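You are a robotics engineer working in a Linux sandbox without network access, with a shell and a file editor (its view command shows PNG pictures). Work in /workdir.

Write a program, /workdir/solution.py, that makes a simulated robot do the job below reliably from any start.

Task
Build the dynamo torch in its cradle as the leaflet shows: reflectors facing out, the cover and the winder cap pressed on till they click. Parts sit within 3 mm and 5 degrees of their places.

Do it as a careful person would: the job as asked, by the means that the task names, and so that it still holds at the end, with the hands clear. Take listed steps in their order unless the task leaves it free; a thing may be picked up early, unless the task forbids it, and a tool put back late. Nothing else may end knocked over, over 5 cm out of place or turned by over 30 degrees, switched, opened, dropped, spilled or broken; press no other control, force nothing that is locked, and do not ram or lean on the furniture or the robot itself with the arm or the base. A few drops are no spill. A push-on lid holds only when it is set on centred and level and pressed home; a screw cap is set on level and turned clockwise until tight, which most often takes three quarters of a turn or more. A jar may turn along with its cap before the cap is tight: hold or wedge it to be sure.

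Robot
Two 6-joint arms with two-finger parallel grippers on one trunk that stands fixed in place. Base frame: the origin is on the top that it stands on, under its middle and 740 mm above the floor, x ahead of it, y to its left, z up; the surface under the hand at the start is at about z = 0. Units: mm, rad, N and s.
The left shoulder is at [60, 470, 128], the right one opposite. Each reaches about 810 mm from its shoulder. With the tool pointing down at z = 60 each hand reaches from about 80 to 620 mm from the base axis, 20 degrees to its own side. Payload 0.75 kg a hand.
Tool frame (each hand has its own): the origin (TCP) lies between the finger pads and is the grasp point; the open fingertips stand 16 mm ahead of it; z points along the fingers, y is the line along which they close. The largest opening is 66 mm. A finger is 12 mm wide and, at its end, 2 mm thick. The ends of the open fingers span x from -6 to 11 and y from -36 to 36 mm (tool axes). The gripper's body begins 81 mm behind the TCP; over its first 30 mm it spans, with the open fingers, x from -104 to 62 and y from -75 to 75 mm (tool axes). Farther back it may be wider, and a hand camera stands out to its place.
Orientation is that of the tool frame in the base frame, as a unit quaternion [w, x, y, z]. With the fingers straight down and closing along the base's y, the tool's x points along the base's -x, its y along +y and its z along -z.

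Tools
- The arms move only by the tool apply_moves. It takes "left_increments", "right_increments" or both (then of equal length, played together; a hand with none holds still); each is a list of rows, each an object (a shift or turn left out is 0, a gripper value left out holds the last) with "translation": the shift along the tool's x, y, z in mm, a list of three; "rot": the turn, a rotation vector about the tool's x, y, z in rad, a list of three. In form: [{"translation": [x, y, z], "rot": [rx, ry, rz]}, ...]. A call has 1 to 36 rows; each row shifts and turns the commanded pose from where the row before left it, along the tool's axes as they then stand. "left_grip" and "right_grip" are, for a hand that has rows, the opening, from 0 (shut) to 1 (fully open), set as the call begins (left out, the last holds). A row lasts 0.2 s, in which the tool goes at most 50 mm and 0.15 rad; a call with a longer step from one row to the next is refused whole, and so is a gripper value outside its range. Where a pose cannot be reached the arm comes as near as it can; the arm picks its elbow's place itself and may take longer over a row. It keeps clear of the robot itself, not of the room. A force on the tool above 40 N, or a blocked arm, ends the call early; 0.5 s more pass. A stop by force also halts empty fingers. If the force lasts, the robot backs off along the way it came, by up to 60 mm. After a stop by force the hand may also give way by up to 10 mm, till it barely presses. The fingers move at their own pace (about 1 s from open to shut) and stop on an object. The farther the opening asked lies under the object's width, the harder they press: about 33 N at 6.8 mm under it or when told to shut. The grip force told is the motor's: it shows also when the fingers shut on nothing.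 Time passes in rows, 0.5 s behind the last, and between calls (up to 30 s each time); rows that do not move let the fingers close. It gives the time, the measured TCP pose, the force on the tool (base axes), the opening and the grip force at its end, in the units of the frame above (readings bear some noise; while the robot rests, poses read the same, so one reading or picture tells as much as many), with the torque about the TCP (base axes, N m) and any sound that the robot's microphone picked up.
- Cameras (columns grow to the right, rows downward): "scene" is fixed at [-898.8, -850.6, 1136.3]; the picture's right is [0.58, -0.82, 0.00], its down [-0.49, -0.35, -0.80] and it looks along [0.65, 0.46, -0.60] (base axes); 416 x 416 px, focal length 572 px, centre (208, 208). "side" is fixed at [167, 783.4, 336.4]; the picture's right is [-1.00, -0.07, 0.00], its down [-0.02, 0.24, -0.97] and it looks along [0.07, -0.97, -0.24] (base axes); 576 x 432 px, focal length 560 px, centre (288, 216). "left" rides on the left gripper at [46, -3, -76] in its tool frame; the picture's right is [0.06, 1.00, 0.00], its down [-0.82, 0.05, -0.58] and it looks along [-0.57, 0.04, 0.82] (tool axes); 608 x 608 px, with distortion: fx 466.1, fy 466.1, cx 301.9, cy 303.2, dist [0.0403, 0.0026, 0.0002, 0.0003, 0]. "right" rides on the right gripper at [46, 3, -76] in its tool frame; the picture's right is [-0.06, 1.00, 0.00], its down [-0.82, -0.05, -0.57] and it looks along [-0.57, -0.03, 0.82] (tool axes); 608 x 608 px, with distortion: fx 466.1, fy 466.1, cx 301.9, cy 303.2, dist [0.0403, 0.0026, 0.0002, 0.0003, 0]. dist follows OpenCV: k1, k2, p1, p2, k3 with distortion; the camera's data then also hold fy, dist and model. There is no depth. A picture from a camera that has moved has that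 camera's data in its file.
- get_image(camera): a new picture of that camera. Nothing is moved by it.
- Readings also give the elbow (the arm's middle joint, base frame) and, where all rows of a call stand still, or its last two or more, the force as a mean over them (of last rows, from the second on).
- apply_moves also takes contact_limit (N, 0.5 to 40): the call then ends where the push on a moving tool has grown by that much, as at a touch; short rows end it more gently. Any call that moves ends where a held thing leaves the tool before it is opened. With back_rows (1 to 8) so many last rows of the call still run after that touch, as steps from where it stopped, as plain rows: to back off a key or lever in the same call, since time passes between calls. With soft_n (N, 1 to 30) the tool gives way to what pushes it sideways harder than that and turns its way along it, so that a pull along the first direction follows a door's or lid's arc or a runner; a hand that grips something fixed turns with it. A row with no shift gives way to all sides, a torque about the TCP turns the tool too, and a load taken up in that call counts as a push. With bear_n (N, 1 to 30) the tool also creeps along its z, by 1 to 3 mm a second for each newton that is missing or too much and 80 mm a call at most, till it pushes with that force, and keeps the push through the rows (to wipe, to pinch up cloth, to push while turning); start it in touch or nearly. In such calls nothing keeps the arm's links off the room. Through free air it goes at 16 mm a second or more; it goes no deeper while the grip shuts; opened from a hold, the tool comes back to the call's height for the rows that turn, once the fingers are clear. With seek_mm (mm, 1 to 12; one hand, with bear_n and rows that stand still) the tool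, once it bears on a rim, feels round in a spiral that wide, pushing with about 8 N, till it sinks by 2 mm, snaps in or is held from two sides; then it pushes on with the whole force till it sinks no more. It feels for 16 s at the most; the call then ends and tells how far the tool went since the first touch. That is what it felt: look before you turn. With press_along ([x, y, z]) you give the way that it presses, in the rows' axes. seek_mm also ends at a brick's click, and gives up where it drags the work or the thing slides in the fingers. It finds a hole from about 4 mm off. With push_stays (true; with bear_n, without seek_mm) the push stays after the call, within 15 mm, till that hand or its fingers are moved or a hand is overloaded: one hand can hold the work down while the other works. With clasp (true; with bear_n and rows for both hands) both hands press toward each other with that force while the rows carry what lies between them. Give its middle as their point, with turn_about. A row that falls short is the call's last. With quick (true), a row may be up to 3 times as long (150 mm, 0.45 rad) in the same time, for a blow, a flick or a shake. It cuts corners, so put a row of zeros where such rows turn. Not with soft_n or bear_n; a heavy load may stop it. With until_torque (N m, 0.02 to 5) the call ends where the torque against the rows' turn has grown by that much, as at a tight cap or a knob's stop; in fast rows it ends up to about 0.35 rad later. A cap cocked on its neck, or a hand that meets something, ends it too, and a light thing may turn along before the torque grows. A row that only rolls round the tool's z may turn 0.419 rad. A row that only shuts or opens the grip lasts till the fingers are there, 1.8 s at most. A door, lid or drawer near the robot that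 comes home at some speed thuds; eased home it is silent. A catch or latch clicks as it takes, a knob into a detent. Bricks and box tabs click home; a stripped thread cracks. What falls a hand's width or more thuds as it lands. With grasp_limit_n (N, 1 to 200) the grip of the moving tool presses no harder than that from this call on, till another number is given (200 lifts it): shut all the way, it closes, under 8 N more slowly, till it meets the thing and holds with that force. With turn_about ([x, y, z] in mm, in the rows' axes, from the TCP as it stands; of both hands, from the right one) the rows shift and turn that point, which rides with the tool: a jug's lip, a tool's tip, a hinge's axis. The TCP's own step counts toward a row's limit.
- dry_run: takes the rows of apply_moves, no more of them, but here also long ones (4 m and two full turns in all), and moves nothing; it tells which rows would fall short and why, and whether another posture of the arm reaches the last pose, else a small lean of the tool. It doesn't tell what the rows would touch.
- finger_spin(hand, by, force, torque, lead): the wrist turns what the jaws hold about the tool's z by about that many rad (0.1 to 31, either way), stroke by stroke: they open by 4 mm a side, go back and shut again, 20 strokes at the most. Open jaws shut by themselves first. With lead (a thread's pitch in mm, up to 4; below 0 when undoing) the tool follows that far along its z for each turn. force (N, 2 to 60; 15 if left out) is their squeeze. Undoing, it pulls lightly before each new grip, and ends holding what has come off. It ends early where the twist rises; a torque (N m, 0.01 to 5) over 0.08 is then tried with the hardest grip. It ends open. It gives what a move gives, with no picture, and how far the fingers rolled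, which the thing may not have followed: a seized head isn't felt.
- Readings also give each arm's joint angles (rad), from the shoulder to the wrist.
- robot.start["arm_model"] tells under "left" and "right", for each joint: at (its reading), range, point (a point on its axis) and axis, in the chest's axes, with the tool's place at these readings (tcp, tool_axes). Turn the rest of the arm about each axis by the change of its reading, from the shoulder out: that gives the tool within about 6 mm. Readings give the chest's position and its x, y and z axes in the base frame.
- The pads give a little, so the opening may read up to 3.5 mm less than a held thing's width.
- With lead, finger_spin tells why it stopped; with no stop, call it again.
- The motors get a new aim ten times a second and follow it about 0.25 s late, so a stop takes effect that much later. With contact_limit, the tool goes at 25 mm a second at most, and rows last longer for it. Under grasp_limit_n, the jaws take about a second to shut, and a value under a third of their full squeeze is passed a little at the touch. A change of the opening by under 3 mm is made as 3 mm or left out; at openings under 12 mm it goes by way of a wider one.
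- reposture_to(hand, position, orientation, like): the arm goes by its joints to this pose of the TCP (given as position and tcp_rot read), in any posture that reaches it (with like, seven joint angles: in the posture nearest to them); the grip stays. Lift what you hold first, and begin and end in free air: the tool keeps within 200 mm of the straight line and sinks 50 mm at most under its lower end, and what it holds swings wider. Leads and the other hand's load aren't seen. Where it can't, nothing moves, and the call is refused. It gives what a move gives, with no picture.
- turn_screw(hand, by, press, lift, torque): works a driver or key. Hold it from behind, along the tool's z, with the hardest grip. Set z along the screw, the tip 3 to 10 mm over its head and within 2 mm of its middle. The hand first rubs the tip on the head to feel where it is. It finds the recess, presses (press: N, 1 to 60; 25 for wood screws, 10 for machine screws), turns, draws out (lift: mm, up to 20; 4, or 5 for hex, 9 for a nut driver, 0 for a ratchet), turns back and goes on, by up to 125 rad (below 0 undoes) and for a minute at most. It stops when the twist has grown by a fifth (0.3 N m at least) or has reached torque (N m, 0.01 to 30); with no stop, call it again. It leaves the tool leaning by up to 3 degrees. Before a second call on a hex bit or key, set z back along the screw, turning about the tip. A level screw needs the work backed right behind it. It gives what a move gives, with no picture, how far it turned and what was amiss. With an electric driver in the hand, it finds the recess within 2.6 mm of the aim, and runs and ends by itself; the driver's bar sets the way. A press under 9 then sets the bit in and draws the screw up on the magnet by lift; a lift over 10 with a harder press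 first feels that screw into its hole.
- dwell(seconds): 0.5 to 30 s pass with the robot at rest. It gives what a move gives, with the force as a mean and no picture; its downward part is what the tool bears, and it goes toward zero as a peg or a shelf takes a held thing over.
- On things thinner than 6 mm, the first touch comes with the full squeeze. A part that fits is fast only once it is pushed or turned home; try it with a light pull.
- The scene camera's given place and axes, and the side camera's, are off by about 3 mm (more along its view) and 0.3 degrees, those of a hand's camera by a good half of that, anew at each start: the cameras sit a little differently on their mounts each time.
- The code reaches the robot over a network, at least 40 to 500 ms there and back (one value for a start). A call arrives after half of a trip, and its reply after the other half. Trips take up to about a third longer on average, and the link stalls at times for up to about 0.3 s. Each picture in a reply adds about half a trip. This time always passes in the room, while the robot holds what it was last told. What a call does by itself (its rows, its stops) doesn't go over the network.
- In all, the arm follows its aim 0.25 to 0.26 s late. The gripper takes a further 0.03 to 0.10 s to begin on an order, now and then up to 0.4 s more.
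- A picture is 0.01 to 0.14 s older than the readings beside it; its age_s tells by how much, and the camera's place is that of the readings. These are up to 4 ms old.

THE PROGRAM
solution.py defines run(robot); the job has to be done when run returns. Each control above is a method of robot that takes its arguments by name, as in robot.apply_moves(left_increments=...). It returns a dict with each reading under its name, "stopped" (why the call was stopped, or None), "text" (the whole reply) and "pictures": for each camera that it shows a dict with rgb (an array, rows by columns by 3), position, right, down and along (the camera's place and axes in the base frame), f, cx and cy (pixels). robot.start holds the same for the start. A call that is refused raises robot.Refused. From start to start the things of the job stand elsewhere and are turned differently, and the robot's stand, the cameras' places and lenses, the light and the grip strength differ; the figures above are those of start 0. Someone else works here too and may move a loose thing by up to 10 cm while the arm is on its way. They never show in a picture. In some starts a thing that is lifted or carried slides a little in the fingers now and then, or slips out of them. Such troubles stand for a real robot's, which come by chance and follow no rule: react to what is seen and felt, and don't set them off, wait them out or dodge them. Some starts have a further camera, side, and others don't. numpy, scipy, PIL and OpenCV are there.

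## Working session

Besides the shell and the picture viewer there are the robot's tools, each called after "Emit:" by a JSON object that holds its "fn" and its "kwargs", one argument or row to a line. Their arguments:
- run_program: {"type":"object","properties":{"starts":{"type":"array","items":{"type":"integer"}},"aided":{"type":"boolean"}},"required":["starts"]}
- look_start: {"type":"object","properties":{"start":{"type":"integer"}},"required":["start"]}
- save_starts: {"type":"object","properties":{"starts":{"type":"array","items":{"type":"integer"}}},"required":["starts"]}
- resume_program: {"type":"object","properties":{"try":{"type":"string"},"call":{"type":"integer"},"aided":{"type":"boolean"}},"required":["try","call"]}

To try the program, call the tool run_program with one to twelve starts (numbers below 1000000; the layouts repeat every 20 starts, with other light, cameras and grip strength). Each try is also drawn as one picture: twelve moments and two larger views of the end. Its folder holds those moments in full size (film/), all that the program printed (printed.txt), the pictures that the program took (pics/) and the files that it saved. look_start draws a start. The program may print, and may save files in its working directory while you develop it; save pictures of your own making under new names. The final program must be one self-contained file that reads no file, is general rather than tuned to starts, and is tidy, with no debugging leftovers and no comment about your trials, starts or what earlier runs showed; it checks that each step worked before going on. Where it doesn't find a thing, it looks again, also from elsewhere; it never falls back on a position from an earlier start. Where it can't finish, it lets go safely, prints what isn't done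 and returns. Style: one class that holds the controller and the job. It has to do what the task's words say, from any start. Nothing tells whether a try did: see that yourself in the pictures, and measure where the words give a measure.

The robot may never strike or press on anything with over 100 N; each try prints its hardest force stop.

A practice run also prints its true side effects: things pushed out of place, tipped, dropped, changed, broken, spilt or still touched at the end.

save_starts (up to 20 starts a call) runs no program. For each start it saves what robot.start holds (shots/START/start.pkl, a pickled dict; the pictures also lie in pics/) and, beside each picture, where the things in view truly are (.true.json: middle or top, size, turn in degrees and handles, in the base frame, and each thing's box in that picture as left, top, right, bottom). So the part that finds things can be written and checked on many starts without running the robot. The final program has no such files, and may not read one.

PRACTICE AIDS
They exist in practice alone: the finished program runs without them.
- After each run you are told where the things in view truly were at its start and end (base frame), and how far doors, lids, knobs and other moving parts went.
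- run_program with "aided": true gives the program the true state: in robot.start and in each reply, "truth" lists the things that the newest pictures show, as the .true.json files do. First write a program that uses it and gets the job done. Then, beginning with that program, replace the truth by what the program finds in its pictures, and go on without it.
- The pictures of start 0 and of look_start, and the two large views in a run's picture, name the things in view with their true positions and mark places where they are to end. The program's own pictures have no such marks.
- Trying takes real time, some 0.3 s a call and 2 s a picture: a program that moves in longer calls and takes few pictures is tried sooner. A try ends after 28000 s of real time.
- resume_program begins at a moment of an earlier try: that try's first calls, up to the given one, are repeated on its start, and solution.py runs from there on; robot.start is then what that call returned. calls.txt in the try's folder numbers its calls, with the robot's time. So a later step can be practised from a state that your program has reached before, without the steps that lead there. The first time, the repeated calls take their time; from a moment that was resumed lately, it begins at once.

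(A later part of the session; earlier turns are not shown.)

```bash
cd /workdir && ls && wc -l src/*.py && cat build.py && cat src/0_const.py && cat src/1_geometry.py
```

```text
build.py
dev
layouts.py
pics
runs
shots
solution.py
src
start0
   37 src/0_const.py
  220 src/1_geometry.py
   78 src/2_solids.py
   79 src/3_parts.py
  353 src/4_vision.py
  211 src/5_motion.py
  199 src/6_seeing.py
  245 src/7_handling.py
   31 src/aid.py
   24 src/rec.py
   50 src/spy.py
   39 src/x1.py
   74 src/x2.py
   24 src/x3.py
   54 src/x4.py
   21 src/x5.py
 1739 total
import sys,glob,os
os.chdir('/workdir/src')
g=open('1_geometry.py').read();c=open('0_const.py').read()
g=g.replace("DOWN = np.diag([-1.0, 1.0, -1.0])\n","DOWN = np.diag([-1.0, 1.0, -1.0])\n"+c)
out=g
for f in sorted(glob.glob('[2-9]_*.py')):
    s=open(f).read(); out+=('\n' if s.startswith('    ') else '\n\n')+s
for f in sys.argv[1:]: out+='\n\n'+open(f+'.py').read()
open('/workdir/solution.py','w').write(out)
WRIST_REACH = 596.0                                           # shoulder to wrist, with the elbow still bent
JOINT_STIFFNESS = np.array([43.0, 265, 227, 10, 37, 10])      # N m / rad
JOINT_LOAD = np.array([0, 10.0, 8.3, 0, 0, 0])                # N at the tool that would bend each joint as the arm's weight does
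JOINT_PLAY = np.array([5, 4, 7.5, 2, 2, 4.5]) * 1e-3          # how far friction makes a joint trail its aim, in rad
JOINT_PLAY_RISE = np.array([0, 14, 0, 0, 0, 0]) * 1e-3        # and how much more for each metre of lever
LEAFLET_HALF, LEAFLET_TOP, LEAFLET_SLOPE = 210.0, 265.0, 63 * DEG
WORK_AREA = np.array([(-110.0, -560.0), (640.0, 560.0)])
LOOKOUTS = ((250, 220), (200, 60), (330, 380), (130, 250))       # x and |y| of the places to look around from
CLUTTER_TOP = 135.0
HOVER = 22.0                                                  # how far over its entry a load waits for a picture
LEANS = [(roll * DEG, pitch * DEG) for roll in (0, -6, 6, -12, 12) for pitch in (0, -12, 12, -25, 25)]
FULL_OPENING = 66.0
TIPS = np.array([[1, 0, 0, 2.0], [0, 1, 0, 0], [0, 0, 1, 16.0], [0, 0, 0, 1]])
FINGER = ((-10.4, 0.1, -40), (-1.2, 0.1, 16), (7.2, 0.1, 16), (8.7, 2.2, 16), (15.5, 19.2, -20))    # x, thickness, z

# Colours against the table's, as logarithms: the ranges of red/green, blue/green and brightness, and their slack.
COLOURS = dict(
    table=((-0.02, 0.02), (-0.025, 0.025), (-0.5, 0.3), (0.015, 0.02, 0.25)),
    wood=((0.17, 0.38), (-0.45, -0.15), (-0.6, 0.5), (0.04, 0.05, 0.25)),
    red=((0.55, 1.25), (-0.3, 0.05), (-1.6, 0.0), (0.1, 0.08, 0.25)),
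    groove=((0.55, 1.25), (-0.3, 0.05), (-1.9, -0.3), (0.1, 0.08, 0.25)),
    steel=((0.06, 0.2), (-0.08, 0.1), (-0.6, 0.7), (0.02, 0.04, 0.25)),
    black=((0.02, 0.14), (0.0, 0.14), (-1.7, -0.55), (0.04, 0.04, 0.12)),
    white=((0.04, 0.1), (0.0, 0.09), (0.15, 0.6), (0.02, 0.03, 0.15)),
    green=((-1.0, -0.35), (-0.5, -0.1), (-0.9, 0.5), (0.1, 0.06, 0.25)),
    yellow=((0.15, 0.35), (-1.2, -0.55), (-0.4, 0.5), (0.04, 0.1, 0.25)),
    copper=((0.35, 0.8), (-0.6, -0.2), (-1.1, -0.1), (0.08, 0.08, 0.25)),
    brass=((0.22, 0.55), (-1.2, -0.45), (-0.9, 0.5), (0.05, 0.12, 0.25)),
    glass=((-0.085, -0.03), (0.055, 0.13), (-0.35, 0.35), (0.015, 0.015, 0.25)),
    hole=((0.03, 0.2), (-0.1, 0.08), (-1.5, -0.2), (0.04, 0.04, 0.25)))
GREY = 120.0
NO_FIT = SimpleNamespace(fit=0.0, count=0)
MATERIAL = {name: i for i, name in enumerate(COLOURS)}
COLOUR_RANGE = np.array([np.transpose(colour[:3]) for colour in COLOURS.values()])
COLOUR_SLACK = np.array([colour[3] for colour in COLOURS.values()])
RGB = GREY * np.exp(COLOUR_RANGE.mean(1) @ np.array([[1, 0, 0], [0, 0, 1], [1, 1, 1]]))
SHINY = np.isin(list(COLOURS), ('steel', 'brass', 'copper'))
"""Builds the dynamo torch in its cradle, with two soft arms and their hand cameras."""
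from types import SimpleNamespace

import cv2
import numpy as np
from scipy.ndimage import gaussian_filter1d
from scipy.optimize import least_squares
from scipy.spatial import cKDTree
from scipy.spatial.transform import Rotation

DEG = np.pi / 180
DOWN = np.diag([-1.0, 1.0, -1.0])


# ---------------------------------------------------------------- poses (4 x 4, mm and rad)

def rot(vector):
    return cv2.Rodrigues(np.asarray(vector, float).reshape(3, 1))[0]


def rotvec(R):
    return Rotation.from_matrix(R).as_rotvec()


def pose(place=(0, 0, 0), R=np.eye(3)):
    T = np.eye(4)
    T[:3, :3], T[:3, 3] = R, place
    return T


def upright(x, y, z, yaw=0.0):
    return pose((x, y, z), rot((0, 0, yaw)))


def yaw_of(T):
    return np.arctan2(T[1, 0], T[0, 0])


def tilt_of(T):
    return np.arccos(min(1.0, abs(T[2, 2])))


def inv(T):
    return pose(-T[:3, :3].T @ T[:3, 3], T[:3, :3].T)


def apply(T, points):
    return np.asarray(points, float) @ T[:3, :3].T + T[:3, 3]


def twist(six):
    return pose(six[:3], rot(six[3:]))


def untwist(T):
    return np.r_[T[:3, 3], rotvec(T[:3, :3])]


def raised(T, height):
    return pose((0, 0, height)) @ T


def unit(v):
    return v / np.maximum(np.linalg.norm(v, axis=-1, keepdims=True), 1e-12)


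def wrap(angle, period=2 * np.pi):
    return (angle + period / 2) % period - period / 2


# ---------------------------------------------------------------- arms

def skew(v):
    return np.array([[0, -v[2], v[1]], [v[2], 0, -v[0]], [-v[1], v[0], 0]])


def read_tool(reading, hand):
    w, x, y, z = reading[hand + '_tcp_rot']
    return pose(reading[hand + '_position'], Rotation.from_quat([x, y, z, w]).as_matrix())


def read_camera(picture):
    axes = np.array([picture['right'], picture['down'], picture['along']], float).T
    return pose(picture['position'], Rotation.from_matrix(axes).as_matrix())


def make_arm(start, hand):
    """The arm's chain of joints, and what is learnt about it while it works."""
    model = start['arm_model'][hand]
    real = [i for i, (low, high) in enumerate(model['range']) if high > low]
    chest = pose(start['chest position'], Rotation.from_matrix(np.array(start['chest axes']).T).as_matrix())
    points = apply(chest, np.array(model['point'])[real])
    axes = unit(np.array(model['axis'])[real] @ chest[:3, :3].T)
    screws = np.zeros((6, 4, 4))
    for screw, point, axis in zip(screws, points, axes):
        screw[:3, :3], screw[:3, 3] = skew(axis), np.cross(point, axis)
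    tool = chest @ pose(model['tcp'], Rotation.from_matrix(np.array(model['tool_axes']).T).as_matrix())
    given_mount = inv(read_tool(start, hand)) @ read_camera(start['pictures'][hand])
    return SimpleNamespace(
        hand=hand, real=real, zero=np.array(model['at'])[real], limits=np.array(model['range'])[real],
        points=points, axes=axes, screws=screws, tool=tool, given_mount=given_mount, mount=given_mount,
        finger_mount=given_mount, tint=np.zeros(2), offset=np.zeros(6), trim=np.zeros(6),
        read=None, aim=None, opening=0.0, load=None, parked=False, sightings=[])


def forward(arm, q):
    """The tool's pose, and the joints' points and axes, for one posture or many."""
    q = np.asarray(q, float)
    T, points, axes = np.eye(4), [], []
    for j, screw in enumerate(arm.screws):
        angle = (q[..., j] - arm.zero[j])[..., None, None]
        T = T @ (np.eye(4) + np.sin(angle) * screw + (1 - np.cos(angle)) * (screw @ screw))
        points.append(T[..., :3, :3] @ arm.points[j] + T[..., :3, 3])
        axes.append(T[..., :3, :3] @ arm.axes[j])
    return T @ arm.tool, np.stack(points, -2), np.stack(axes, -2)


def lead(arm, q, heading, push):
    """How far the joints' aims must be ahead of posture q, for joints that move this way and a push down in N."""
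    T, points, axes = forward(arm, q)
    levers = np.cross(axes, T[:3, 3] - points)[:, 2] / 1000
    return levers * (JOINT_LOAD - push) / JOINT_STIFFNESS + heading * (JOINT_PLAY + JOINT_PLAY_RISE * np.abs(levers)) + arm.trim


def converge(arm, goal, q):
    """The posture near q that puts the tool at goal, or None."""
    q = np.array(q, float)
    for _ in range(25):
        T, points, axes = forward(arm, q)
        error = np.r_[goal[:3, 3] - T[:3, 3], rotvec(goal[:3, :3] @ T[:3, :3].T)]
        step = np.linalg.lstsq(np.c_[np.cross(axes, T[:3, 3] - points), axes].T, error, rcond=None)[0]
        q += step * min(1.0, 0.5 / max(np.abs(step).max(), 1e-9))
        if np.abs(step).max() < 1e-5:
            return q
    return None


def wrist_of(arm, T):
    """From the shoulder to the wrist, with the tool in the pose T."""
    return apply(T @ inv(arm.tool), arm.points[4]) - arm.points[1]


def lifted(arm, T, height):
    """The tool pose T raised, and drawn in as far as the arm's reach needs."""
    wrist = wrist_of(arm, raised(T, height))
    excess = np.hypot(*wrist[:2]) - np.sqrt(max((WRIST_REACH - 1) ** 2 - wrist[2] ** 2, 0))
    return pose(-max(excess, 0) * unit(wrist * (1, 1, 0))) @ raised(T, height)


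def posture(arm, goal):
    """The elbow-up posture that puts the tool at goal, well inside the arm's reach and ranges, or None."""
    wrist = wrist_of(arm, goal)
    if np.linalg.norm(wrist) > WRIST_REACH:
        return None
    was = arm.points[4] - arm.points[1]
    waist = arm.zero[0] + arm.axes[0, 2] * (np.arctan2(wrist[1], wrist[0]) - np.arctan2(was[1], was[0]))
    q = np.array([wrap(waist), 0.2, 1.4, 0.0, 1.5, 0.0])
    q[5] = -wrap(yaw_of(inv(forward(arm, q)[0]) @ goal))
    q = converge(arm, goal, q)
    if q is None:
        return None
    q[5] = wrap(q[5])
    inside = np.all((q > arm.limits[:, 0] + 0.08) & (q < arm.limits[:, 1] - 0.08))
    return q if inside and abs(q[3]) < 1.2 and q[4] > 0.3 else None


def hand_points(opening):
    """Points on the outside of the fingers, their rail, the cameras and the wrist (tool axes)."""
    points = []
    for side in (-1, 1):
        for z, thick, x0, x1 in ((16, 3, -6, 9), (6, 7, -6, 11), (-6, 13, -6, 13), (-20, 20, -8, 17),
                                 (-40, 29, -12, 22), (-65, 40, -16, 28)):
            points += [(x, side * (opening / 2 + t), z) for x in (x0, x1) for t in (0, thick)]
        for z in (-81, -112):
            points += [(x, side * y, z) for x in (-30, 0, 30) for y in (25, 50, 75)]
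        points += [(62, side * 22, z) for z in (-70, -112)]
        points += [(x, side * 24, z) for x in (-104, -80, -55) for z in (-81, -135)]
        points += [(x, side * 38, z) for x in (-38, 0, 38) for z in (-145, -175, -205, -235)]
    return np.array(points, float)


def body_points(arm, q, opening):
    """Points that stand for the hand and the arm, for each of the postures q."""
    T, joints, _ = forward(arm, np.atleast_2d(q))
    hand = hand_points(opening) @ T[:, :3, :3].transpose(0, 2, 1) + T[:, None, :3, 3]
    share = np.linspace(0, 1, 9)[None, :, None]
    links = [joints[:, a, None] * (1 - share) + joints[:, b, None] * share for a, b in ((1, 2), (2, 4))]
    return hand, np.concatenate(links, 1)


# ---------------------------------------------------------------- distances to what stands about

def box_distance(points, low, high):
    beyond = np.maximum(low - points, points - high)
    return np.linalg.norm(np.maximum(beyond, 0), axis=-1) + np.minimum(beyond.max(-1), 0)


def drum_distance(points, radius, top, x=0.0):
    beyond = np.stack([np.hypot(points[..., 0] - x, points[..., 1]) - radius, points[..., 2] - top], -1)
    return np.linalg.norm(np.maximum(beyond, 0), axis=-1) + np.minimum(beyond.max(-1), 0)


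def trunk_distance(points):
    """The trunk: a stepped foot at the origin, and a tube that leans back from it."""
    foot = [drum_distance(points, radius, top) for radius, top in ((51, 48), (42, 78), (30, 108))]
    along, rest = unit(np.array([-0.31, 0.0, 1.0])), points - (0, 0, 100)
    tube = np.linalg.norm(rest - np.maximum(rest @ along, 0)[..., None] * along, axis=-1) - 20
    return np.min(foot + [tube], axis=0)


def plinth_distance(arm, points):
    """An arm's own foot and shoulder."""
    points = points - arm.points[1] * (1, 1, 0)
    return np.min([drum_distance(points, radius, top) for radius, top in ((110, 25), (85, 85), (65, 200))], axis=0)


def leaflet_distance(points):
    """The leaflet on its stand, in its own axes: x along its foot, y back from it."""
    face = points[..., 2] * np.cos(LEAFLET_SLOPE) - points[..., 1] * np.sin(LEAFLET_SLOPE)
    return np.maximum(face, box_distance(points, (-LEAFLET_HALF, 0, 0), (LEAFLET_HALF, 195, LEAFLET_TOP)))
```

```bash
cd /workdir && cat src/2_solids.py src/3_parts.py
```

```text
# ---------------------------------------------------------------- solids

def prism(outline, z0, z1, material, bevel=0.0, smooth=False, frame=np.eye(4), toothed=False):
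    """A convex solid over an anticlockwise outline: its faces, and its edges with the two faces at each."""
    a = np.c_[outline, np.zeros(len(outline))]
    b = np.roll(a, -1, 0)
    up = np.tile([0.0, 0.0, 1.0], (len(a), 1))
    out = unit(np.cross(b - a, up))
    low, high = a + z0 * up, a + z1 * up
    normals = np.r_[out, up[:1], -up[:1]] @ frame[:3, :3].T
    levels = (normals * apply(frame, np.r_[low, high[:1], low[:1]])).sum(1)
    rims = [(high, high + b - a, out, up, False)]
    if z1 - z0 > 0.5:
        rims += [(low, low + b - a, out, -up, False), (low, high, out, np.roll(out, 1, 0), smooth)]
    edges = [(apply(frame, p), apply(frame, q), n @ frame[:3, :3].T, m @ frame[:3, :3].T, 0.0 if soft else bevel, soft, toothed)
             for rim in rims for p, q, n, m in zip(*rim[:4]) for soft in rim[4:]]
    corners = apply(frame, np.r_[low, high])
    return SimpleNamespace(normals=normals, levels=levels, edges=edges, corners=corners, material=MATERIAL[material],
                           middle=corners.mean(0), radius=np.linalg.norm(corners - corners.mean(0), axis=1).max())


def block(x0, x1, y0, y1, z0, z1, material, bevel=0.0):
    (x0, x1), (y0, y1) = sorted((x0, x1)), sorted((y0, y1))
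    return prism([(x0, y0), (x1, y0), (x1, y1), (x0, y1)], z0, z1, material, bevel)


def drum(x, radius, z0, z1, material, bevel=0.0, frame=np.eye(4), toothed=False):
    n = 16 if radius < 5 else 32 if radius < 14 else 48
    angles = np.arange(n) * 2 * np.pi / n
    outline = radius / np.cos(np.pi / n) * np.c_[np.cos(angles), np.sin(angles)] + (x, 0)
    return prism(outline, z0, z1, material, bevel, True, frame, toothed)


class Part:
    """A thing's model, with points along its edges; key is the material that gives it away."""

    def __init__(self, name, solids, key, **facts):
        vars(self).update(facts, name=name, solids=solids, key=MATERIAL[key])
        corners = np.concatenate([solid.corners for solid in solids])
        self.low, self.high = corners.min(0), corners.max(0)
        self.middle = (self.low + self.high) / 2
        self.radius = np.linalg.norm(corners - self.middle, axis=1).max()
        rows, spacing = [], 2.2 if self.radius > 50 else 1.3
        for p, q, n, m, bevel, soft, toothed in (edge for solid in solids for edge in solid.edges):
            length = np.linalg.norm(q - p)
            count, inset = max(1, int(length / spacing)), min(bevel / length, 0.25)
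            for share in inset + (1 - 2 * inset) * (np.arange(count) + 0.5) / count:
                rows.append(np.r_[p + share * (q - p), (q - p) / length, n, m, bevel, soft, toothed])
        self.edges = np.array(rows)
        self.outline = self.edges[np.unique(np.floor(self.edges[:, :3] / 12), axis=0, return_index=True)[1], :3]

    def distance(self, points):
        """How far the points, given in its own axes, are from it at least."""
        distance = box_distance(points, self.low, self.high)
        near = distance < 25
        exact = np.min([(points[near] @ solid.normals.T - solid.levels).max(1) for solid in self.solids], axis=0)
        distance[near] = np.maximum(distance[near], exact)
        return distance


def cast(bodies, directions):
    """What the camera's rays meet among bodies (part, pose in the camera's axes): distance, material, normal, body."""
    depth, material = np.full(len(directions), np.inf), np.zeros(len(directions), int)
    normal, which = np.zeros((len(directions), 3)), np.full(len(directions), -1)
    for index, (part, T) in enumerate(bodies):
        origin, D = inv(T)[:3, 3], directions @ T[:3, :3]
        for solid in part.solids:
            to = solid.middle - origin
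            near = np.flatnonzero((D @ to) ** 2 > to @ to - solid.radius ** 2)
            slope = D[near] @ solid.normals.T
            t = (solid.levels - solid.normals @ origin) / np.where(slope == 0, 1e-12, slope)
            enter = np.where(slope < 0, t, -np.inf)
            first = enter.max(1)
            hit = (first > 0) & (first < np.where(slope >= 0, t, np.inf).min(1)) & (first < depth[near])
            near = near[hit]
            depth[near], material[near], which[near] = first[hit], solid.material, index
            normal[near] = solid.normals[enter[hit].argmax(1)] @ T[:3, :3].T
    return depth, material, normal, which
# ---------------------------------------------------------------- the torch

def shell_solids():
    """The torch's shell in its cradle: x runs from the reflector's end to the winder's, z up from the table."""
    solids = [block(-90.1, 90.1, -48.1, 48.1, 0, 10.65, 'wood', 0.65), block(-69, 69, -27, 27, 12, 16, 'red'),
              block(-42.45, -40.15, -23, 23, 16, 21, 'red', 0.3), block(-21.45, -19.1, -23, 23, 16, 21, 'red', 0.3),
              drum(-6, 13.25, 16, 20.1, 'red'), drum(-6, 11.4, 20.1, 20.12, 'groove'),
              drum(15, 3.9, 16, 28.2, 'red'), drum(15, 1.9, 36.9, 37.2, 'steel'),
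              drum(43, 5, 16, 35.9, 'red'), drum(43, 2.5, 44, 44.3, 'steel')]
    for s in (-1, 1):
        solids += [block(s * 71.05, s * 78.65, -36.65, 36.65, 10.65, 19.6, 'wood', 0.6),
                   block(-71.05, 71.05, s * 28.95, s * 36.65, 10.65, 19.6, 'wood', 0.6),
                   block(s * 65, s * 71.05, -28.95, 28.95, 16, 20.2, 'red', 0.6),
                   block(-65, 65, s * 23, s * 28.95, 16, 20.2, 'red', 0.6),
                   block(s * 65, s * 67.1, -17.7, 17.7, 20.2, 25, 'red', 0.3),
                   block(-40, 60, s * 23, s * 24.9, 20.2, 25, 'red', 0.3),
                   block(-40.15, -21.45, s * 17.7, s * 23, 16, 21, 'red', 0.3)]
    return solids


def make_parts():
    """The parts in the leaflet's order.

    seat: x and z of its place in the shell; entry and rim: the most and the least that it stands over its place when it
    has missed it; period: the least turn that leaves it alike (0: round); width and grip: the fingers' gap on it and
    their tips' height over its foot."""
    sides = (-1, 1)
    discs = [drum(0, 9.37, 0, 1.3, 'steel', frame=pose((-9.5, s * 10.4, 15.9), rot((0, -90 * DEG, 0)))) for s in sides]
    arrow = prism([(-6.45, 0), (5.2, -8.4), (5.2, 8.4)], 26.1, 26.2, 'white')
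    poles = [block(-3.1, 3.1, s * 7.9, s * 13.05, 22, 22.1, 'steel') for s in sides]
    hub = [block(s * 4.55, s * 9.5, -9.5, 9.5, 0, 10.05, 'black', 0.6) for s in sides]
    hub += [block(-4.55, 4.55, s * 4.55, s * 9.5, 0, 10.05, 'black', 0.6) for s in sides]
    return [
        Part('reflector block', [block(-9.5, 9.5, -22.05, 22.05, 0, 26.1, 'black', 1.0), arrow] + discs, 'black',
             seat=(-53.1, 16), entry=10, rim=6, period=360 * DEG, width=44, grip=10),
        Part('cell pack', [block(-8.4, 8.4, -16.85, 16.85, 0, 22, 'green', 2.2)] + poles, 'green',
             seat=(-30.8, 16), entry=6, rim=6, period=180 * DEG, width=34, grip=11.5),
        Part('dynamo', [drum(0, 11, 0, 12, 'steel'), drum(0, 11.1, 3.5, 8.6, 'copper'),
                             drum(0, 4, 12, 18, 'brass', toothed=True)], 'brass',
             seat=(-6, 16), entry=6, rim=6, period=0, width=22, grip=5),
        Part('small gear', [drum(0, 16.55, 0, 3.05, 'white', toothed=True), drum(0, 5.95, 3.05, 14, 'white', toothed=True),
                                 drum(0, 2.2, 14, 14.05, 'hole')], 'white',
             seat=(15, 29), entry=9, rim=9, period=0, width=11, grip=5),
        Part('drive gear', [drum(0, 21.55, 0, 3, 'yellow', toothed=True), drum(0, 7.05, 3, 12, 'yellow', 0.4),
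                                 block(-4, 4, -4, 4, 12, 23.6, 'yellow', 0.5), drum(0, 2.55, 23.6, 29.05, 'yellow', 0.4)], 'yellow',
             seat=(43, 37), entry=9, rim=9, period=90 * DEG, width=8, grip=14),
        Part('cover', [block(-70, 70, -27.9, 27.9, 0, 26.3, 'glass'), drum(43, 8.05, 26.3, 26.35, 'table')], 'glass',
             seat=(0, 21.5), entry=22, rim=4.5, period=360 * DEG, width=56, grip=8),
        Part('winder', hub + [block(-56, -9.5, -5.75, 5.75, 0, 5, 'black', 0.6), drum(-49.3, 7.4, 5, 26, 'red', 2.4)], 'red',
             seat=(43, 49), entry=12, rim=10, period=360 * DEG, width=19, grip=2.5),
        Part('winder cap', [drum(0, 7.85, 0, 11, 'red', 0.9)], 'red',
             seat=(43, 61), entry=6.4, rim=6.4, period=0, width=16, grip=2.5)]


SHELL = Part('shell', shell_solids(), 'wood', period=360 * DEG)
PARTS = make_parts()
REFLECTOR, CELLS, DYNAMO, SMALL_GEAR, DRIVE_GEAR, COVER, WINDER, CAP = PARTS
CLICKING = (COVER, CAP)


def gape(part):
    """How wide the fingers open to go down beside the part."""
    return min(FULL_OPENING, part.width + 18)


def grip_pose(part, turn, roll=0.0, pitch=0.0):
    """The tool's pose on the part, turned about it, and leaning along (roll) and across (pitch) the fingers' gap."""
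    height = part.grip + 4 * abs(np.sin(pitch)) + gape(part) / 2 * abs(np.sin(roll))
    return upright(0, 0, height, turn) @ pose(R=DOWN @ rot((roll, 0, 0)) @ rot((0, pitch, 0))) @ inv(TIPS)


def next_offset(misses):
    """The offset from a seat's estimated place that most likely finds it, given the offsets that did not."""
    grid = np.stack(np.meshgrid(*[np.arange(-4, 4.1, 0.25)] * 2), -1)
    far = (grid ** 2).sum(-1)
    belief = np.exp(-far / (2 * 0.7 ** 2)) + 0.05 * np.exp(-far / (2 * 1.8 ** 2))
    for miss in misses:
        belief *= 1 - 0.8 * np.exp(-(((grid - miss) ** 2).sum(-1) / 0.8 ** 2) ** 2)
    return grid.reshape(-1, 2)[cv2.GaussianBlur(belief, (0, 0), 2.5).argmax()]
```

```bash
cd /workdir && cat src/5_motion.py
```

```text
class Trouble(Exception):
    """A step that did not work out."""


class TorchBuilder:
    """Holds the controller of both arms, what they know of the table, and the job."""

    def __init__(self, robot):
        self.robot = robot
        self.reply = robot.start
        self.arms = [make_arm(robot.start, hand) for hand in ('left', 'right')]
        self.leaflet = None
        self.clutter = None
        self.places = {}
        self.fitted = []
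        self.clicked = False
        self.take_readings(robot.start)

    # ------------------------------------------------------------ moving

    def take_readings(self, reply):
        self.reply = reply
        self.clicked |= any(sound in str(reply.get('heard')) for sound in ('snap', 'click'))
        for arm in self.arms:
            angles = np.array(reply[arm.hand + '_joint angles'])[arm.real]
            T, points, axes = forward(arm, angles)
            rounding = np.array(reply[arm.hand + '_position']) - T[:3, 3]
            arm.read = angles + np.linalg.lstsq(np.cross(axes, T[:3, 3] - points).T, rounding, rcond=0.1)[0]
            arm.opening = reply[arm.hand + '_opening']
        return reply

    def joints(self, arm):
        return arm.read + arm.offset

    def tool(self, arm):
        """Where the tool truly is."""
        return forward(arm, self.joints(arm))[0]

    def other(self, arm):
        return self.arms[arm is self.arms[0]]

    def anchor(self, arm):
        """Rows are relative and their sum drifts: give the robot the present aim anew, as an absolute pose."""
        arm.trim = np.zeros(6)
        aim = arm.read + lead(arm, arm.read, 0, 0)
        T = forward(arm, aim)[0]
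        x, y, z, w = Rotation.from_matrix(T[:3, :3]).as_quat().tolist()
        try:
            self.take_readings(self.robot.reposture_to(hand=arm.hand, position=T[:3, 3].tolist(), orientation=[w, x, y, z],
                                                       like=self.reply[arm.hand + '_joint angles']))
        except self.robot.Refused:
            pass
        arm.aim = aim

    def send(self, arm, rows, opening=None):
        """Plays the rows. It is trouble if they are stopped or the load is lost."""
        grip = {} if opening is None else {arm.hand + '_grip': float(np.clip(opening / FULL_OPENING, 0, 1))}
        stopped = self.take_readings(self.robot.apply_moves(**{arm.hand + '_increments': rows}, **grip))['stopped']
        if arm.load is not None and arm.opening < 0.5 * arm.load.part.width:
            stopped = 'the %s is not in the fingers' % arm.load.part.name
            self.let_go(arm)
        if stopped:
            arm.aim = arm.read + lead(arm, arm.read, 0, 0)
            raise Trouble('the %s arm was stopped: %s' % (arm.hand, stopped))

    def grip(self, arm, opening):
        self.send(arm, [{}], opening)

    def follow(self, arm, path, opening=None, push=None):
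        """Plays postures, one a row, leading each joint by its sag and friction.

        push: the force straight down, in N, where the tool may be in touch."""
        before, heading, aims = self.joints(arm), np.zeros(6), []
        for q in path:
            moving = np.abs(q - before) > 0.0012
            heading, before = np.where(moving, np.sign(q - before), heading), np.where(moving, q, before)
            aims.append(q - arm.offset + lead(arm, q, heading, push or 0))
        poses, rows = forward(arm, np.array([arm.aim] + aims))[0], []
        for a, b in zip(poses, poses[1:]):
            step = untwist(inv(a) @ b)
            n = int(max(np.linalg.norm(step[:3]) / 49, np.linalg.norm(step[3:]) / 0.148)) + 1
            rows += [{'translation': (rot(-step[3:] * i / n) @ step[:3] / n).tolist(), 'rot': (step[3:] / n).tolist()}
                     for i in range(n)]
        for first in range(0, len(rows), 36):
            self.send(arm, rows[first:first + 36], opening)
        arm.aim = aims[-1]
        if push is None:
            arm.trim += 0.6 * np.abs(heading) * np.clip(path[-1] - self.joints(arm), -0.012, 0.012)

    def bear(self, arm, push):
        self.follow(arm, [self.joints(arm)] * 2, push=push)

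    def paced(self, arm, corners, speed):
        """Postures, one a row, through these corners at speed mm a row, eased at both ends."""
        corners = np.array(corners)
        poses = forward(arm, corners)[0]
        cost = [max(np.linalg.norm(step[:3]) / speed, np.linalg.norm(step[3:]) / 0.13, 1e-6)
                for step in (untwist(inv(a) @ b) for a, b in zip(poses, poses[1:]))]
        at = np.r_[0, np.cumsum(cost)]
        n = int(np.ceil(at[-1] + min(1.0, at[-1])))
        pace = np.minimum(1, np.minimum(np.arange(n) + 1, n - np.arange(n)) / 2)
        times = at[-1] * np.cumsum(pace) / pace.sum()
        return np.stack([np.interp(times, at, column) for column in corners.T], 1)

    def line(self, arm, q, goal):
        """Postures along the straight way from posture q to the tool pose goal, or None."""
        T = forward(arm, q)[0]
        step = untwist(inv(T) @ goal)
        n = int(max(np.linalg.norm(step[:3]) / 12, np.linalg.norm(step[3:]) / 0.1)) + 1
        path = [q]
        for i in range(n):
            path.append(converge(arm, T @ twist(step * (i + 1) / n), path[-1]))
            if path[-1] is None:
                return None
        return path

    def slide(self, arm, goal, speed=15.0, push=None):
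        """Moves the tool straight to goal."""
        path = self.line(arm, self.joints(arm), goal)
        if path is None:
            raise Trouble('the %s arm cannot reach that far' % arm.hand)
        self.follow(arm, self.paced(arm, path, speed), push=push)

    def settle(self, arm, goal, within, tries=6):
        """Corrects the tool's pose till the point between the fingertips is within so many mm of goal."""
        for _ in range(tries):
            error = untwist(inv(goal @ TIPS) @ self.tool(arm) @ TIPS)
            if max(np.hypot(*error[:2]), abs(error[2]) / 1.5, np.linalg.norm(error[3:]) * 35) < within:
                return True
            self.slide(arm, goal)
        return False

    def room(self, points, ignore=()):
        """How far these points are from the trunk and from all that is known on the table, but the things to ignore."""
        gaps = [trunk_distance(points)]
        gaps += [part.distance(apply(inv(T), points)) for part, T in self.places.items() if part not in ignore]
        if self.leaflet is not None:
            gaps.append(leaflet_distance(apply(inv(self.leaflet), points)))
        if self.clutter is not None:
            beside = self.clutter.query(points[..., :2], distance_upper_bound=200)[0] - 10
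            gaps.append(np.maximum(beside, points[..., 2] - CLUTTER_TOP))
        return np.min(gaps, axis=0)

    def table_room(self, points, part):
        """How far these points of the table are from the arms' feet and from all else but the part."""
        return np.min([self.room(points, [part])] + [plinth_distance(arm, points) for arm in self.arms], axis=0)

    def clearance(self, arm, postures, opening, ignore=()):
        """For each posture, how far the arm and its load stay from everything known, but the things to ignore."""
        hand, links = body_points(arm, postures, opening)
        if arm.load is not None and arm.load.part not in ignore:
            T = forward(arm, np.atleast_2d(postures))[0] @ arm.load.pose
            hand = np.concatenate([hand, arm.load.part.outline @ T[:, :3, :3].transpose(0, 2, 1) + T[:, None, :3, 3]], 1)
        points = np.concatenate([hand, links], 1)
        girth = np.r_[np.zeros(hand.shape[1]), np.full(links.shape[1], 35.0)]
        gaps = [self.room(points, ignore)]
        if 'other arm' not in ignore:
            other = self.other(arm)
            other_hand, other_links = body_points(other, self.joints(other), other.opening)
            gaps += [cKDTree(other_hand[0]).query(points)[0] - 40, cKDTree(other_links[0]).query(points)[0] - 70]
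        return np.minimum((np.min(gaps, axis=0) - girth).min(1), plinth_distance(arm, hand).min(1))

    def route(self, arm, goal, opening):
        """The corners of a way to the posture goal that keeps clear, as low as it can be."""
        here = self.joints(arm)
        ends = [forward(arm, q)[0] for q in (here, goal)]
        hub = arm.points[1] + (230, -np.sign(arm.points[1][1]) * 260, 0)
        margin = 30 if arm.load is None else 18
        best, best_gap = None, -np.inf
        for height in (0, 75, 95, 115, 140, 200, 290):
            up, down = (self.line(arm, q, lifted(arm, T, height - T[2, 3]) if height > T[2, 3] else T)
                        for q, T in zip((here, goal), ends))
            if up is None or down is None:
                continue
            middle = posture(arm, pose((*hub[:2], max(height, 75)), DOWN))
            for between in ([], [np.r_[middle[:5], up[-1][5]], np.r_[middle[:5], down[-1][5]]]):
                turns = [up[-1]] + between + [down[-1]]
                across = [q for a, b in zip(turns, turns[1:]) for q in np.linspace(a, b, int(np.abs(b - a).max() / 0.04) + 2)]
                way = np.array(up + across + down[::-1])
                gaps = self.clearance(arm, way, opening)
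                tips = forward(arm, way)[0] @ TIPS
                wanted = np.min([gap - 2 + 60 * np.abs(way - q).max(1) for gap, q in zip(gaps[[0, -1]], (here, goal))], axis=0)
                gap = min((gaps - np.minimum(margin, wanted)).min(), tips[:, 2, 3].min() - min(40, tips[[0, -1], 2, 3].min() - 3))
                if gap >= 0:
                    return way
                if gap > best_gap:
                    best, best_gap = way, gap
        if best_gap < -12:
            raise Trouble('the %s arm has no clear way' % arm.hand)
        return best

    def drive(self, arm, goal, opening=None):
        """Takes the tool through free air to the pose goal."""
        q = posture(arm, goal)
        if q is None:
            raise Trouble('the %s arm cannot reach that far' % arm.hand)
        self.anchor(arm)
        way = self.route(arm, q, max(arm.opening, opening or 0))
        arm.parked = False
        self.follow(arm, self.paced(arm, way, 45 if arm.load is None else 25), opening)

    def park(self, arm):
        if not arm.parked:
            x, y, _ = arm.points[1]
            self.drive(arm, pose((x + 230, y - np.sign(y) * 30, 230), DOWN))
            arm.parked = True

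    def travel(self, arm, goal, opening=None):
        """Drives one arm, with the other one out of its way."""
        self.park(self.other(arm))
        self.drive(arm, goal, opening)
```

```bash
cd /workdir && cat src/7_handling.py
```

```text
    # ------------------------------------------------------------ planning

    def seat(self, part, turn=0.0):
        return self.places[SHELL] @ upright(part.seat[0], 0, part.seat[1], turn)

    def ease(self, arm, goal, rise, opening, ignore):
        """The arm's least clearance on the way down to the tool pose goal from rise mm over it; -inf if it cannot go."""
        postures = [posture(arm, raised(goal, height)) for height in (0, rise)]
        if any(q is None for q in postures):
            return -np.inf
        return self.clearance(arm, np.array(postures), opening, ['other arm'] + ignore).min()

    def grips(self, arm, part, place, leans=((0, 0),)):
        """The ways in which the arm can take the part from this place."""
        step = min(part.period, 180 * DEG) or 30 * DEG
        reach = np.linalg.norm(place[:3, 3] - arm.points[1])
        grips = []
        for turn in np.arange(round(360 * DEG / step)) * step:
            for roll, pitch in leans:
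                tool = grip_pose(part, turn, roll, pitch)
                gap = self.ease(arm, place @ tool, part.high[2] - part.grip + 12, gape(part), [part])
                held = inv(grip_pose(part, turn * (part.period > 180 * DEG), 0, pitch))
                merit = min(gap, 18) - reach / 100 - 35 * abs(roll) - 10 * abs(pitch)
                grips.append(SimpleNamespace(arm=arm, tool=tool, held=held, gap=gap, merit=merit, onward=None))
        return [grip for grip in grips if grip.gap > 1]

    def seating(self, arm, part, held):
        """The merit and the turn of the best way for the arm to seat the part that it holds in the pose held, or None."""
        ways = []
        for turn in (0, np.pi) if part.period <= 180 * DEG else (0,):
            goal = self.seat(part, turn) @ inv(held)
            gap = self.ease(arm, goal, part.entry + HOVER, part.width + 12, [SHELL, part] + self.fitted)
            if gap > 5:
                ways.append((min(gap, 25) - np.linalg.norm(goal[:3, 3] - arm.points[1]) / 60, turn))
        return max(ways, default=None)

    def direct_grip(self, part, place, arms):
        """The best upright grip with which the part can go from this place straight to its seat, or None."""
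        best, best_merit = None, -np.inf
        for arm in arms:
            for grip in sorted(self.grips(arm, part, place), key=lambda grip: -grip.merit)[:2]:
                seating = self.seating(arm, part, grip.held)
                if seating and grip.merit + seating[0] > best_merit:
                    best, best_merit = grip, grip.merit + seating[0]
        return best

    def free_places(self, arm, part, held, near, takers):
        """Yields places on the table, the nearest first, where the arm can set the part down and a taker reaches it."""
        xs, ys = np.meshgrid(np.arange(40, 480, 20.0), np.arange(-420, 421, 20.0))
        points = np.c_[xs.ravel(), ys.ravel(), np.zeros(xs.size)]
        room = self.table_room(points + (0, 0, 10), part) - part.high[1]
        reach = [np.linalg.norm((points - one.points[1])[:, :2], axis=1) for one in takers + [arm]]
        usable = (room > 22) & (np.min(reach[:-1], axis=0) < 565) & (reach[-1] < 580)
        points, cost = points[usable], (np.linalg.norm(points - near, axis=1) - 6 * np.minimum(room, 60))[usable]
        for point in points[np.argsort(cost)[:150]]:
            for yaw in np.arange(12) * 30 * DEG:
                place = upright(*point, yaw)
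                if (self.table_room(apply(place, part.outline), part).min() > 20
                        and self.ease(arm, place @ inv(held), 25, gape(part), [part]) > 12):
                    yield place

    def plan(self, part):
        """The grip to take the part with; its onward place is set if the part must first be moved on the table."""
        place = self.places[part]
        direct = self.direct_grip(part, place, self.arms)
        if direct is not None and direct.gap > 6:
            return direct
        takers = [arm for arm in self.arms if any(self.seating(arm, part, inv(grip_pose(part, turn))) for turn in (0, np.pi))]
        grips = sorted((grip for arm in self.arms for grip in self.grips(arm, part, place, LEANS)), key=lambda grip: -grip.merit)
        for grip in grips[:6] if takers else []:
            if direct is not None and direct.merit >= grip.merit - 2:
                break
            for grip.onward in self.free_places(grip.arm, part, grip.held, place[:3, 3], takers):
                then = self.direct_grip(part, grip.onward, takers)
                if then is not None and then.gap > 12:
                    return grip
        if direct is None:
            raise Trouble('no arm can bring the %s to its place' % part.name)
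        return direct

    # ------------------------------------------------------------ handling

    def load_in(self, arm, place):
        """Where the load is, in the axes of this place."""
        return (inv(place) @ self.tool(arm) @ arm.load.pose)[:3, 3]

    def measure_load(self, arm, view, doubt=(0.4, 0.3, 1.5, 0.005, 0.03, 0.01)):
        """Measures how the load sits in the fingers, where it may have slid."""
        part, others = arm.load.part, self.bodies(view, arm.load.part)
        fits = [refine(view, part, inv(arm.mount) @ raised(arm.load.pose, slid), doubt, others) for slid in (0, 2.5, -2.5, 5)]
        fit = max(fits, key=lambda fit: fit.fit + 0.05 * (fit is fits[0]))
        if fit.fit > 0.35:
            arm.load.pose = arm.mount @ fit.pose
        return fit

    def pick(self, part, grip):
        arm, top = grip.arm, part.high[2] - part.grip
        self.travel(arm, lifted(arm, self.places[part] @ grip.tool, top + 30), FULL_OPENING)
        for height in (top + 12, top + 6):
            before = self.places[part]
            if not self.locate(self.look(arm), part, 10, 0.1):
                raise Trouble('the %s is not where it was' % part.name)
            goal = self.places[part] @ grip.tool
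            if self.ease(arm, goal, 0, gape(part), [part]) < min(grip.gap - 4, 3):
                raise Trouble('the %s has moved' % part.name)
            self.settle(arm, raised(goal, height), 1.5, 3)
        self.grip(arm, gape(part))
        self.slide(arm, raised(goal, 1), 8)
        if not self.settle(arm, goal, 1.2, 4) and not self.settle(arm, goal, 2.5, 1):
            raise Trouble('the fingers do not get down beside the %s' % part.name)
        x, _, z = (inv(self.tool(arm)) @ self.places[part])[:3, 3]
        self.grip(arm, 0)
        if not -3.6 < arm.opening - part.width < (-0.5 if part is DRIVE_GEAR else 1.5):
            self.grip(arm, gape(part))
            raise Trouble('the fingers have no good hold of the %s' % part.name)
        arm.load = SimpleNamespace(part=part, pose=pose((x, 0, z), grip.held[:3, :3]))
        del self.places[part]
        self.slide(arm, lifted(arm, self.tool(arm), 20), 8)
        self.measure_load(arm, self.look(arm), (1.2, 0.3, 0.7, 0.005, 0.03, 0.015))

    def lower(self, arm, place, offset):
        """Lowers the load step by step, offset from this place, till it rests on something."""
        for _ in range(20):
            height = self.load_in(arm, place)[2]
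            goal = place @ pose((*offset, height - 2.5)) @ inv(arm.load.pose)
            for push in (1, 6):
                self.slide(arm, goal, 3, push)
                if self.load_in(arm, place)[2] < height - 1:
                    break
            else:
                return

    def let_go(self, arm):
        """Puts the load back on the map."""
        T = self.tool(arm) @ arm.load.pose
        self.places[arm.load.part], arm.load = upright(*T[:2, 3], 0, yaw_of(T)), None

    def release(self, arm):
        part = arm.load.part
        self.bear(arm, 0)
        self.let_go(arm)
        self.grip(arm, part.width + 12)
        self.slide(arm, lifted(arm, self.tool(arm), part.high[2] - part.grip + 15), 10)

    def put_down(self, arm, place):
        self.travel(arm, raised(place, 25) @ inv(arm.load.pose))
        self.measure_load(arm, self.look(arm))
        self.settle(arm, raised(place, 4) @ inv(arm.load.pose), 2, 3)
        self.lower(arm, place, (0, 0))
        self.release(arm)

    def press_home(self, arm):
        """Presses the load down ever harder till it clicks, and a little more."""
        for push in range(10, 35, 3):
            self.bear(arm, push)
            if self.clicked:
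                self.bear(arm, push + 3)
                return True
        return False

    def sight_seat(self, arm, turn):
        """Measures the load and the shell in one picture, and returns the load's seat as that picture has it."""
        part, view = arm.load.part, self.look(arm)
        self.measure_load(arm, view)
        camera = camera_of(view)
        fit = refine(view, SHELL, inv(camera) @ self.places[SHELL], (1, 1, 0.5, 0.004, 0.004, 0.01), self.bodies(view, SHELL))
        if fit.fit < 0.5 or fit.count < 60:
            return self.seat(part, turn)
        seat = camera @ fit.pose @ upright(part.seat[0], 0, part.seat[1], turn)
        return upright(*seat[:2, 3], part.seat[1], yaw_of(seat))

    def insert(self, arm):
        """Sets the load in its place in the shell, trying the likeliest spots in turn till it sinks in."""
        part = arm.load.part
        seating = self.seating(arm, part, arm.load.pose)
        if seating is None:
            raise Trouble('the %s arm cannot seat the %s as it holds it' % (arm.hand, part.name))
        turn, misses, self.clicked = seating[1], [], False
        seat = self.seat(part, turn)
        self.travel(arm, raised(seat, part.entry + HOVER) @ inv(arm.load.pose))
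        seat, height = self.sight_seat(arm, turn), part.entry
        for _ in range(25):
            offset = next_offset(misses)
            self.settle(arm, seat @ pose((*offset, height + 3)) @ inv(arm.load.pose), 0.8, 4)
            self.lower(arm, seat, offset)
            self.measure_load(arm, self.look(arm))
            *offset, height = self.load_in(arm, seat)
            if part in CLICKING:
                if self.clicked or height < part.rim / 2 + 1 and self.press_home(arm):
                    return
            elif height < part.rim / 2:
                self.bear(arm, 8)
                return
            misses.append(offset)
            self.slide(arm, raised(self.tool(arm), 3.5), 3, 0)
        raise Trouble('the %s does not go into its place' % part.name)

    # ------------------------------------------------------------ the job

    def is_seated(self, part, view):
        seat = inv(camera_of(view)) @ self.places[part]
        fit = refine(view, part, seat, (2, 2, 2, 0.03, 0.03, 0.05), self.bodies(view, part), (12, 7, 4, 2.5))
        return fit

    def fit(self, part):
        grip = self.plan(part)
        self.inspect(part, grip.arm, posture(grip.arm, self.places[part] @ grip.tool))
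        grip = self.plan(part)
        arm = grip.arm
        self.pick(part, grip)
        if grip.onward is not None:
            self.put_down(arm, grip.onward)
            return
        self.insert(arm)
        turn = round(yaw_of(inv(self.places[SHELL]) @ self.tool(arm) @ arm.load.pose) / np.pi) * np.pi
        self.fitted.append(part)
        self.release(arm)
        self.places[part] = self.seat(part, turn)
        self.slide(arm, lifted(arm, self.tool(arm), 20))
        self.grip(arm, FULL_OPENING)
        self.is_seated(part, self.look(arm))

    def recover(self):
        """Sets down what a hand still holds, and takes the hands up."""
        for arm in self.arms:
            if arm.load is not None:
                self.grip(arm, 0)
                place = next(self.free_places(arm, arm.load.part, arm.load.pose, self.tool(arm)[:3, 3], [arm]), None)
                self.put_down(arm, place)

    def build(self):
        self.survey()
        for part in PARTS:
            for attempt in range(6):
                try:
                    self.recover()
                    self.fit(part)
                except Trouble as trouble:
                    print('%s: %s' % (part.name, trouble))
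                if part in self.fitted:
                    break
            else:
                raise Trouble('the %s is not fitted' % part.name)
        for arm in self.arms:
            self.park(arm)
```

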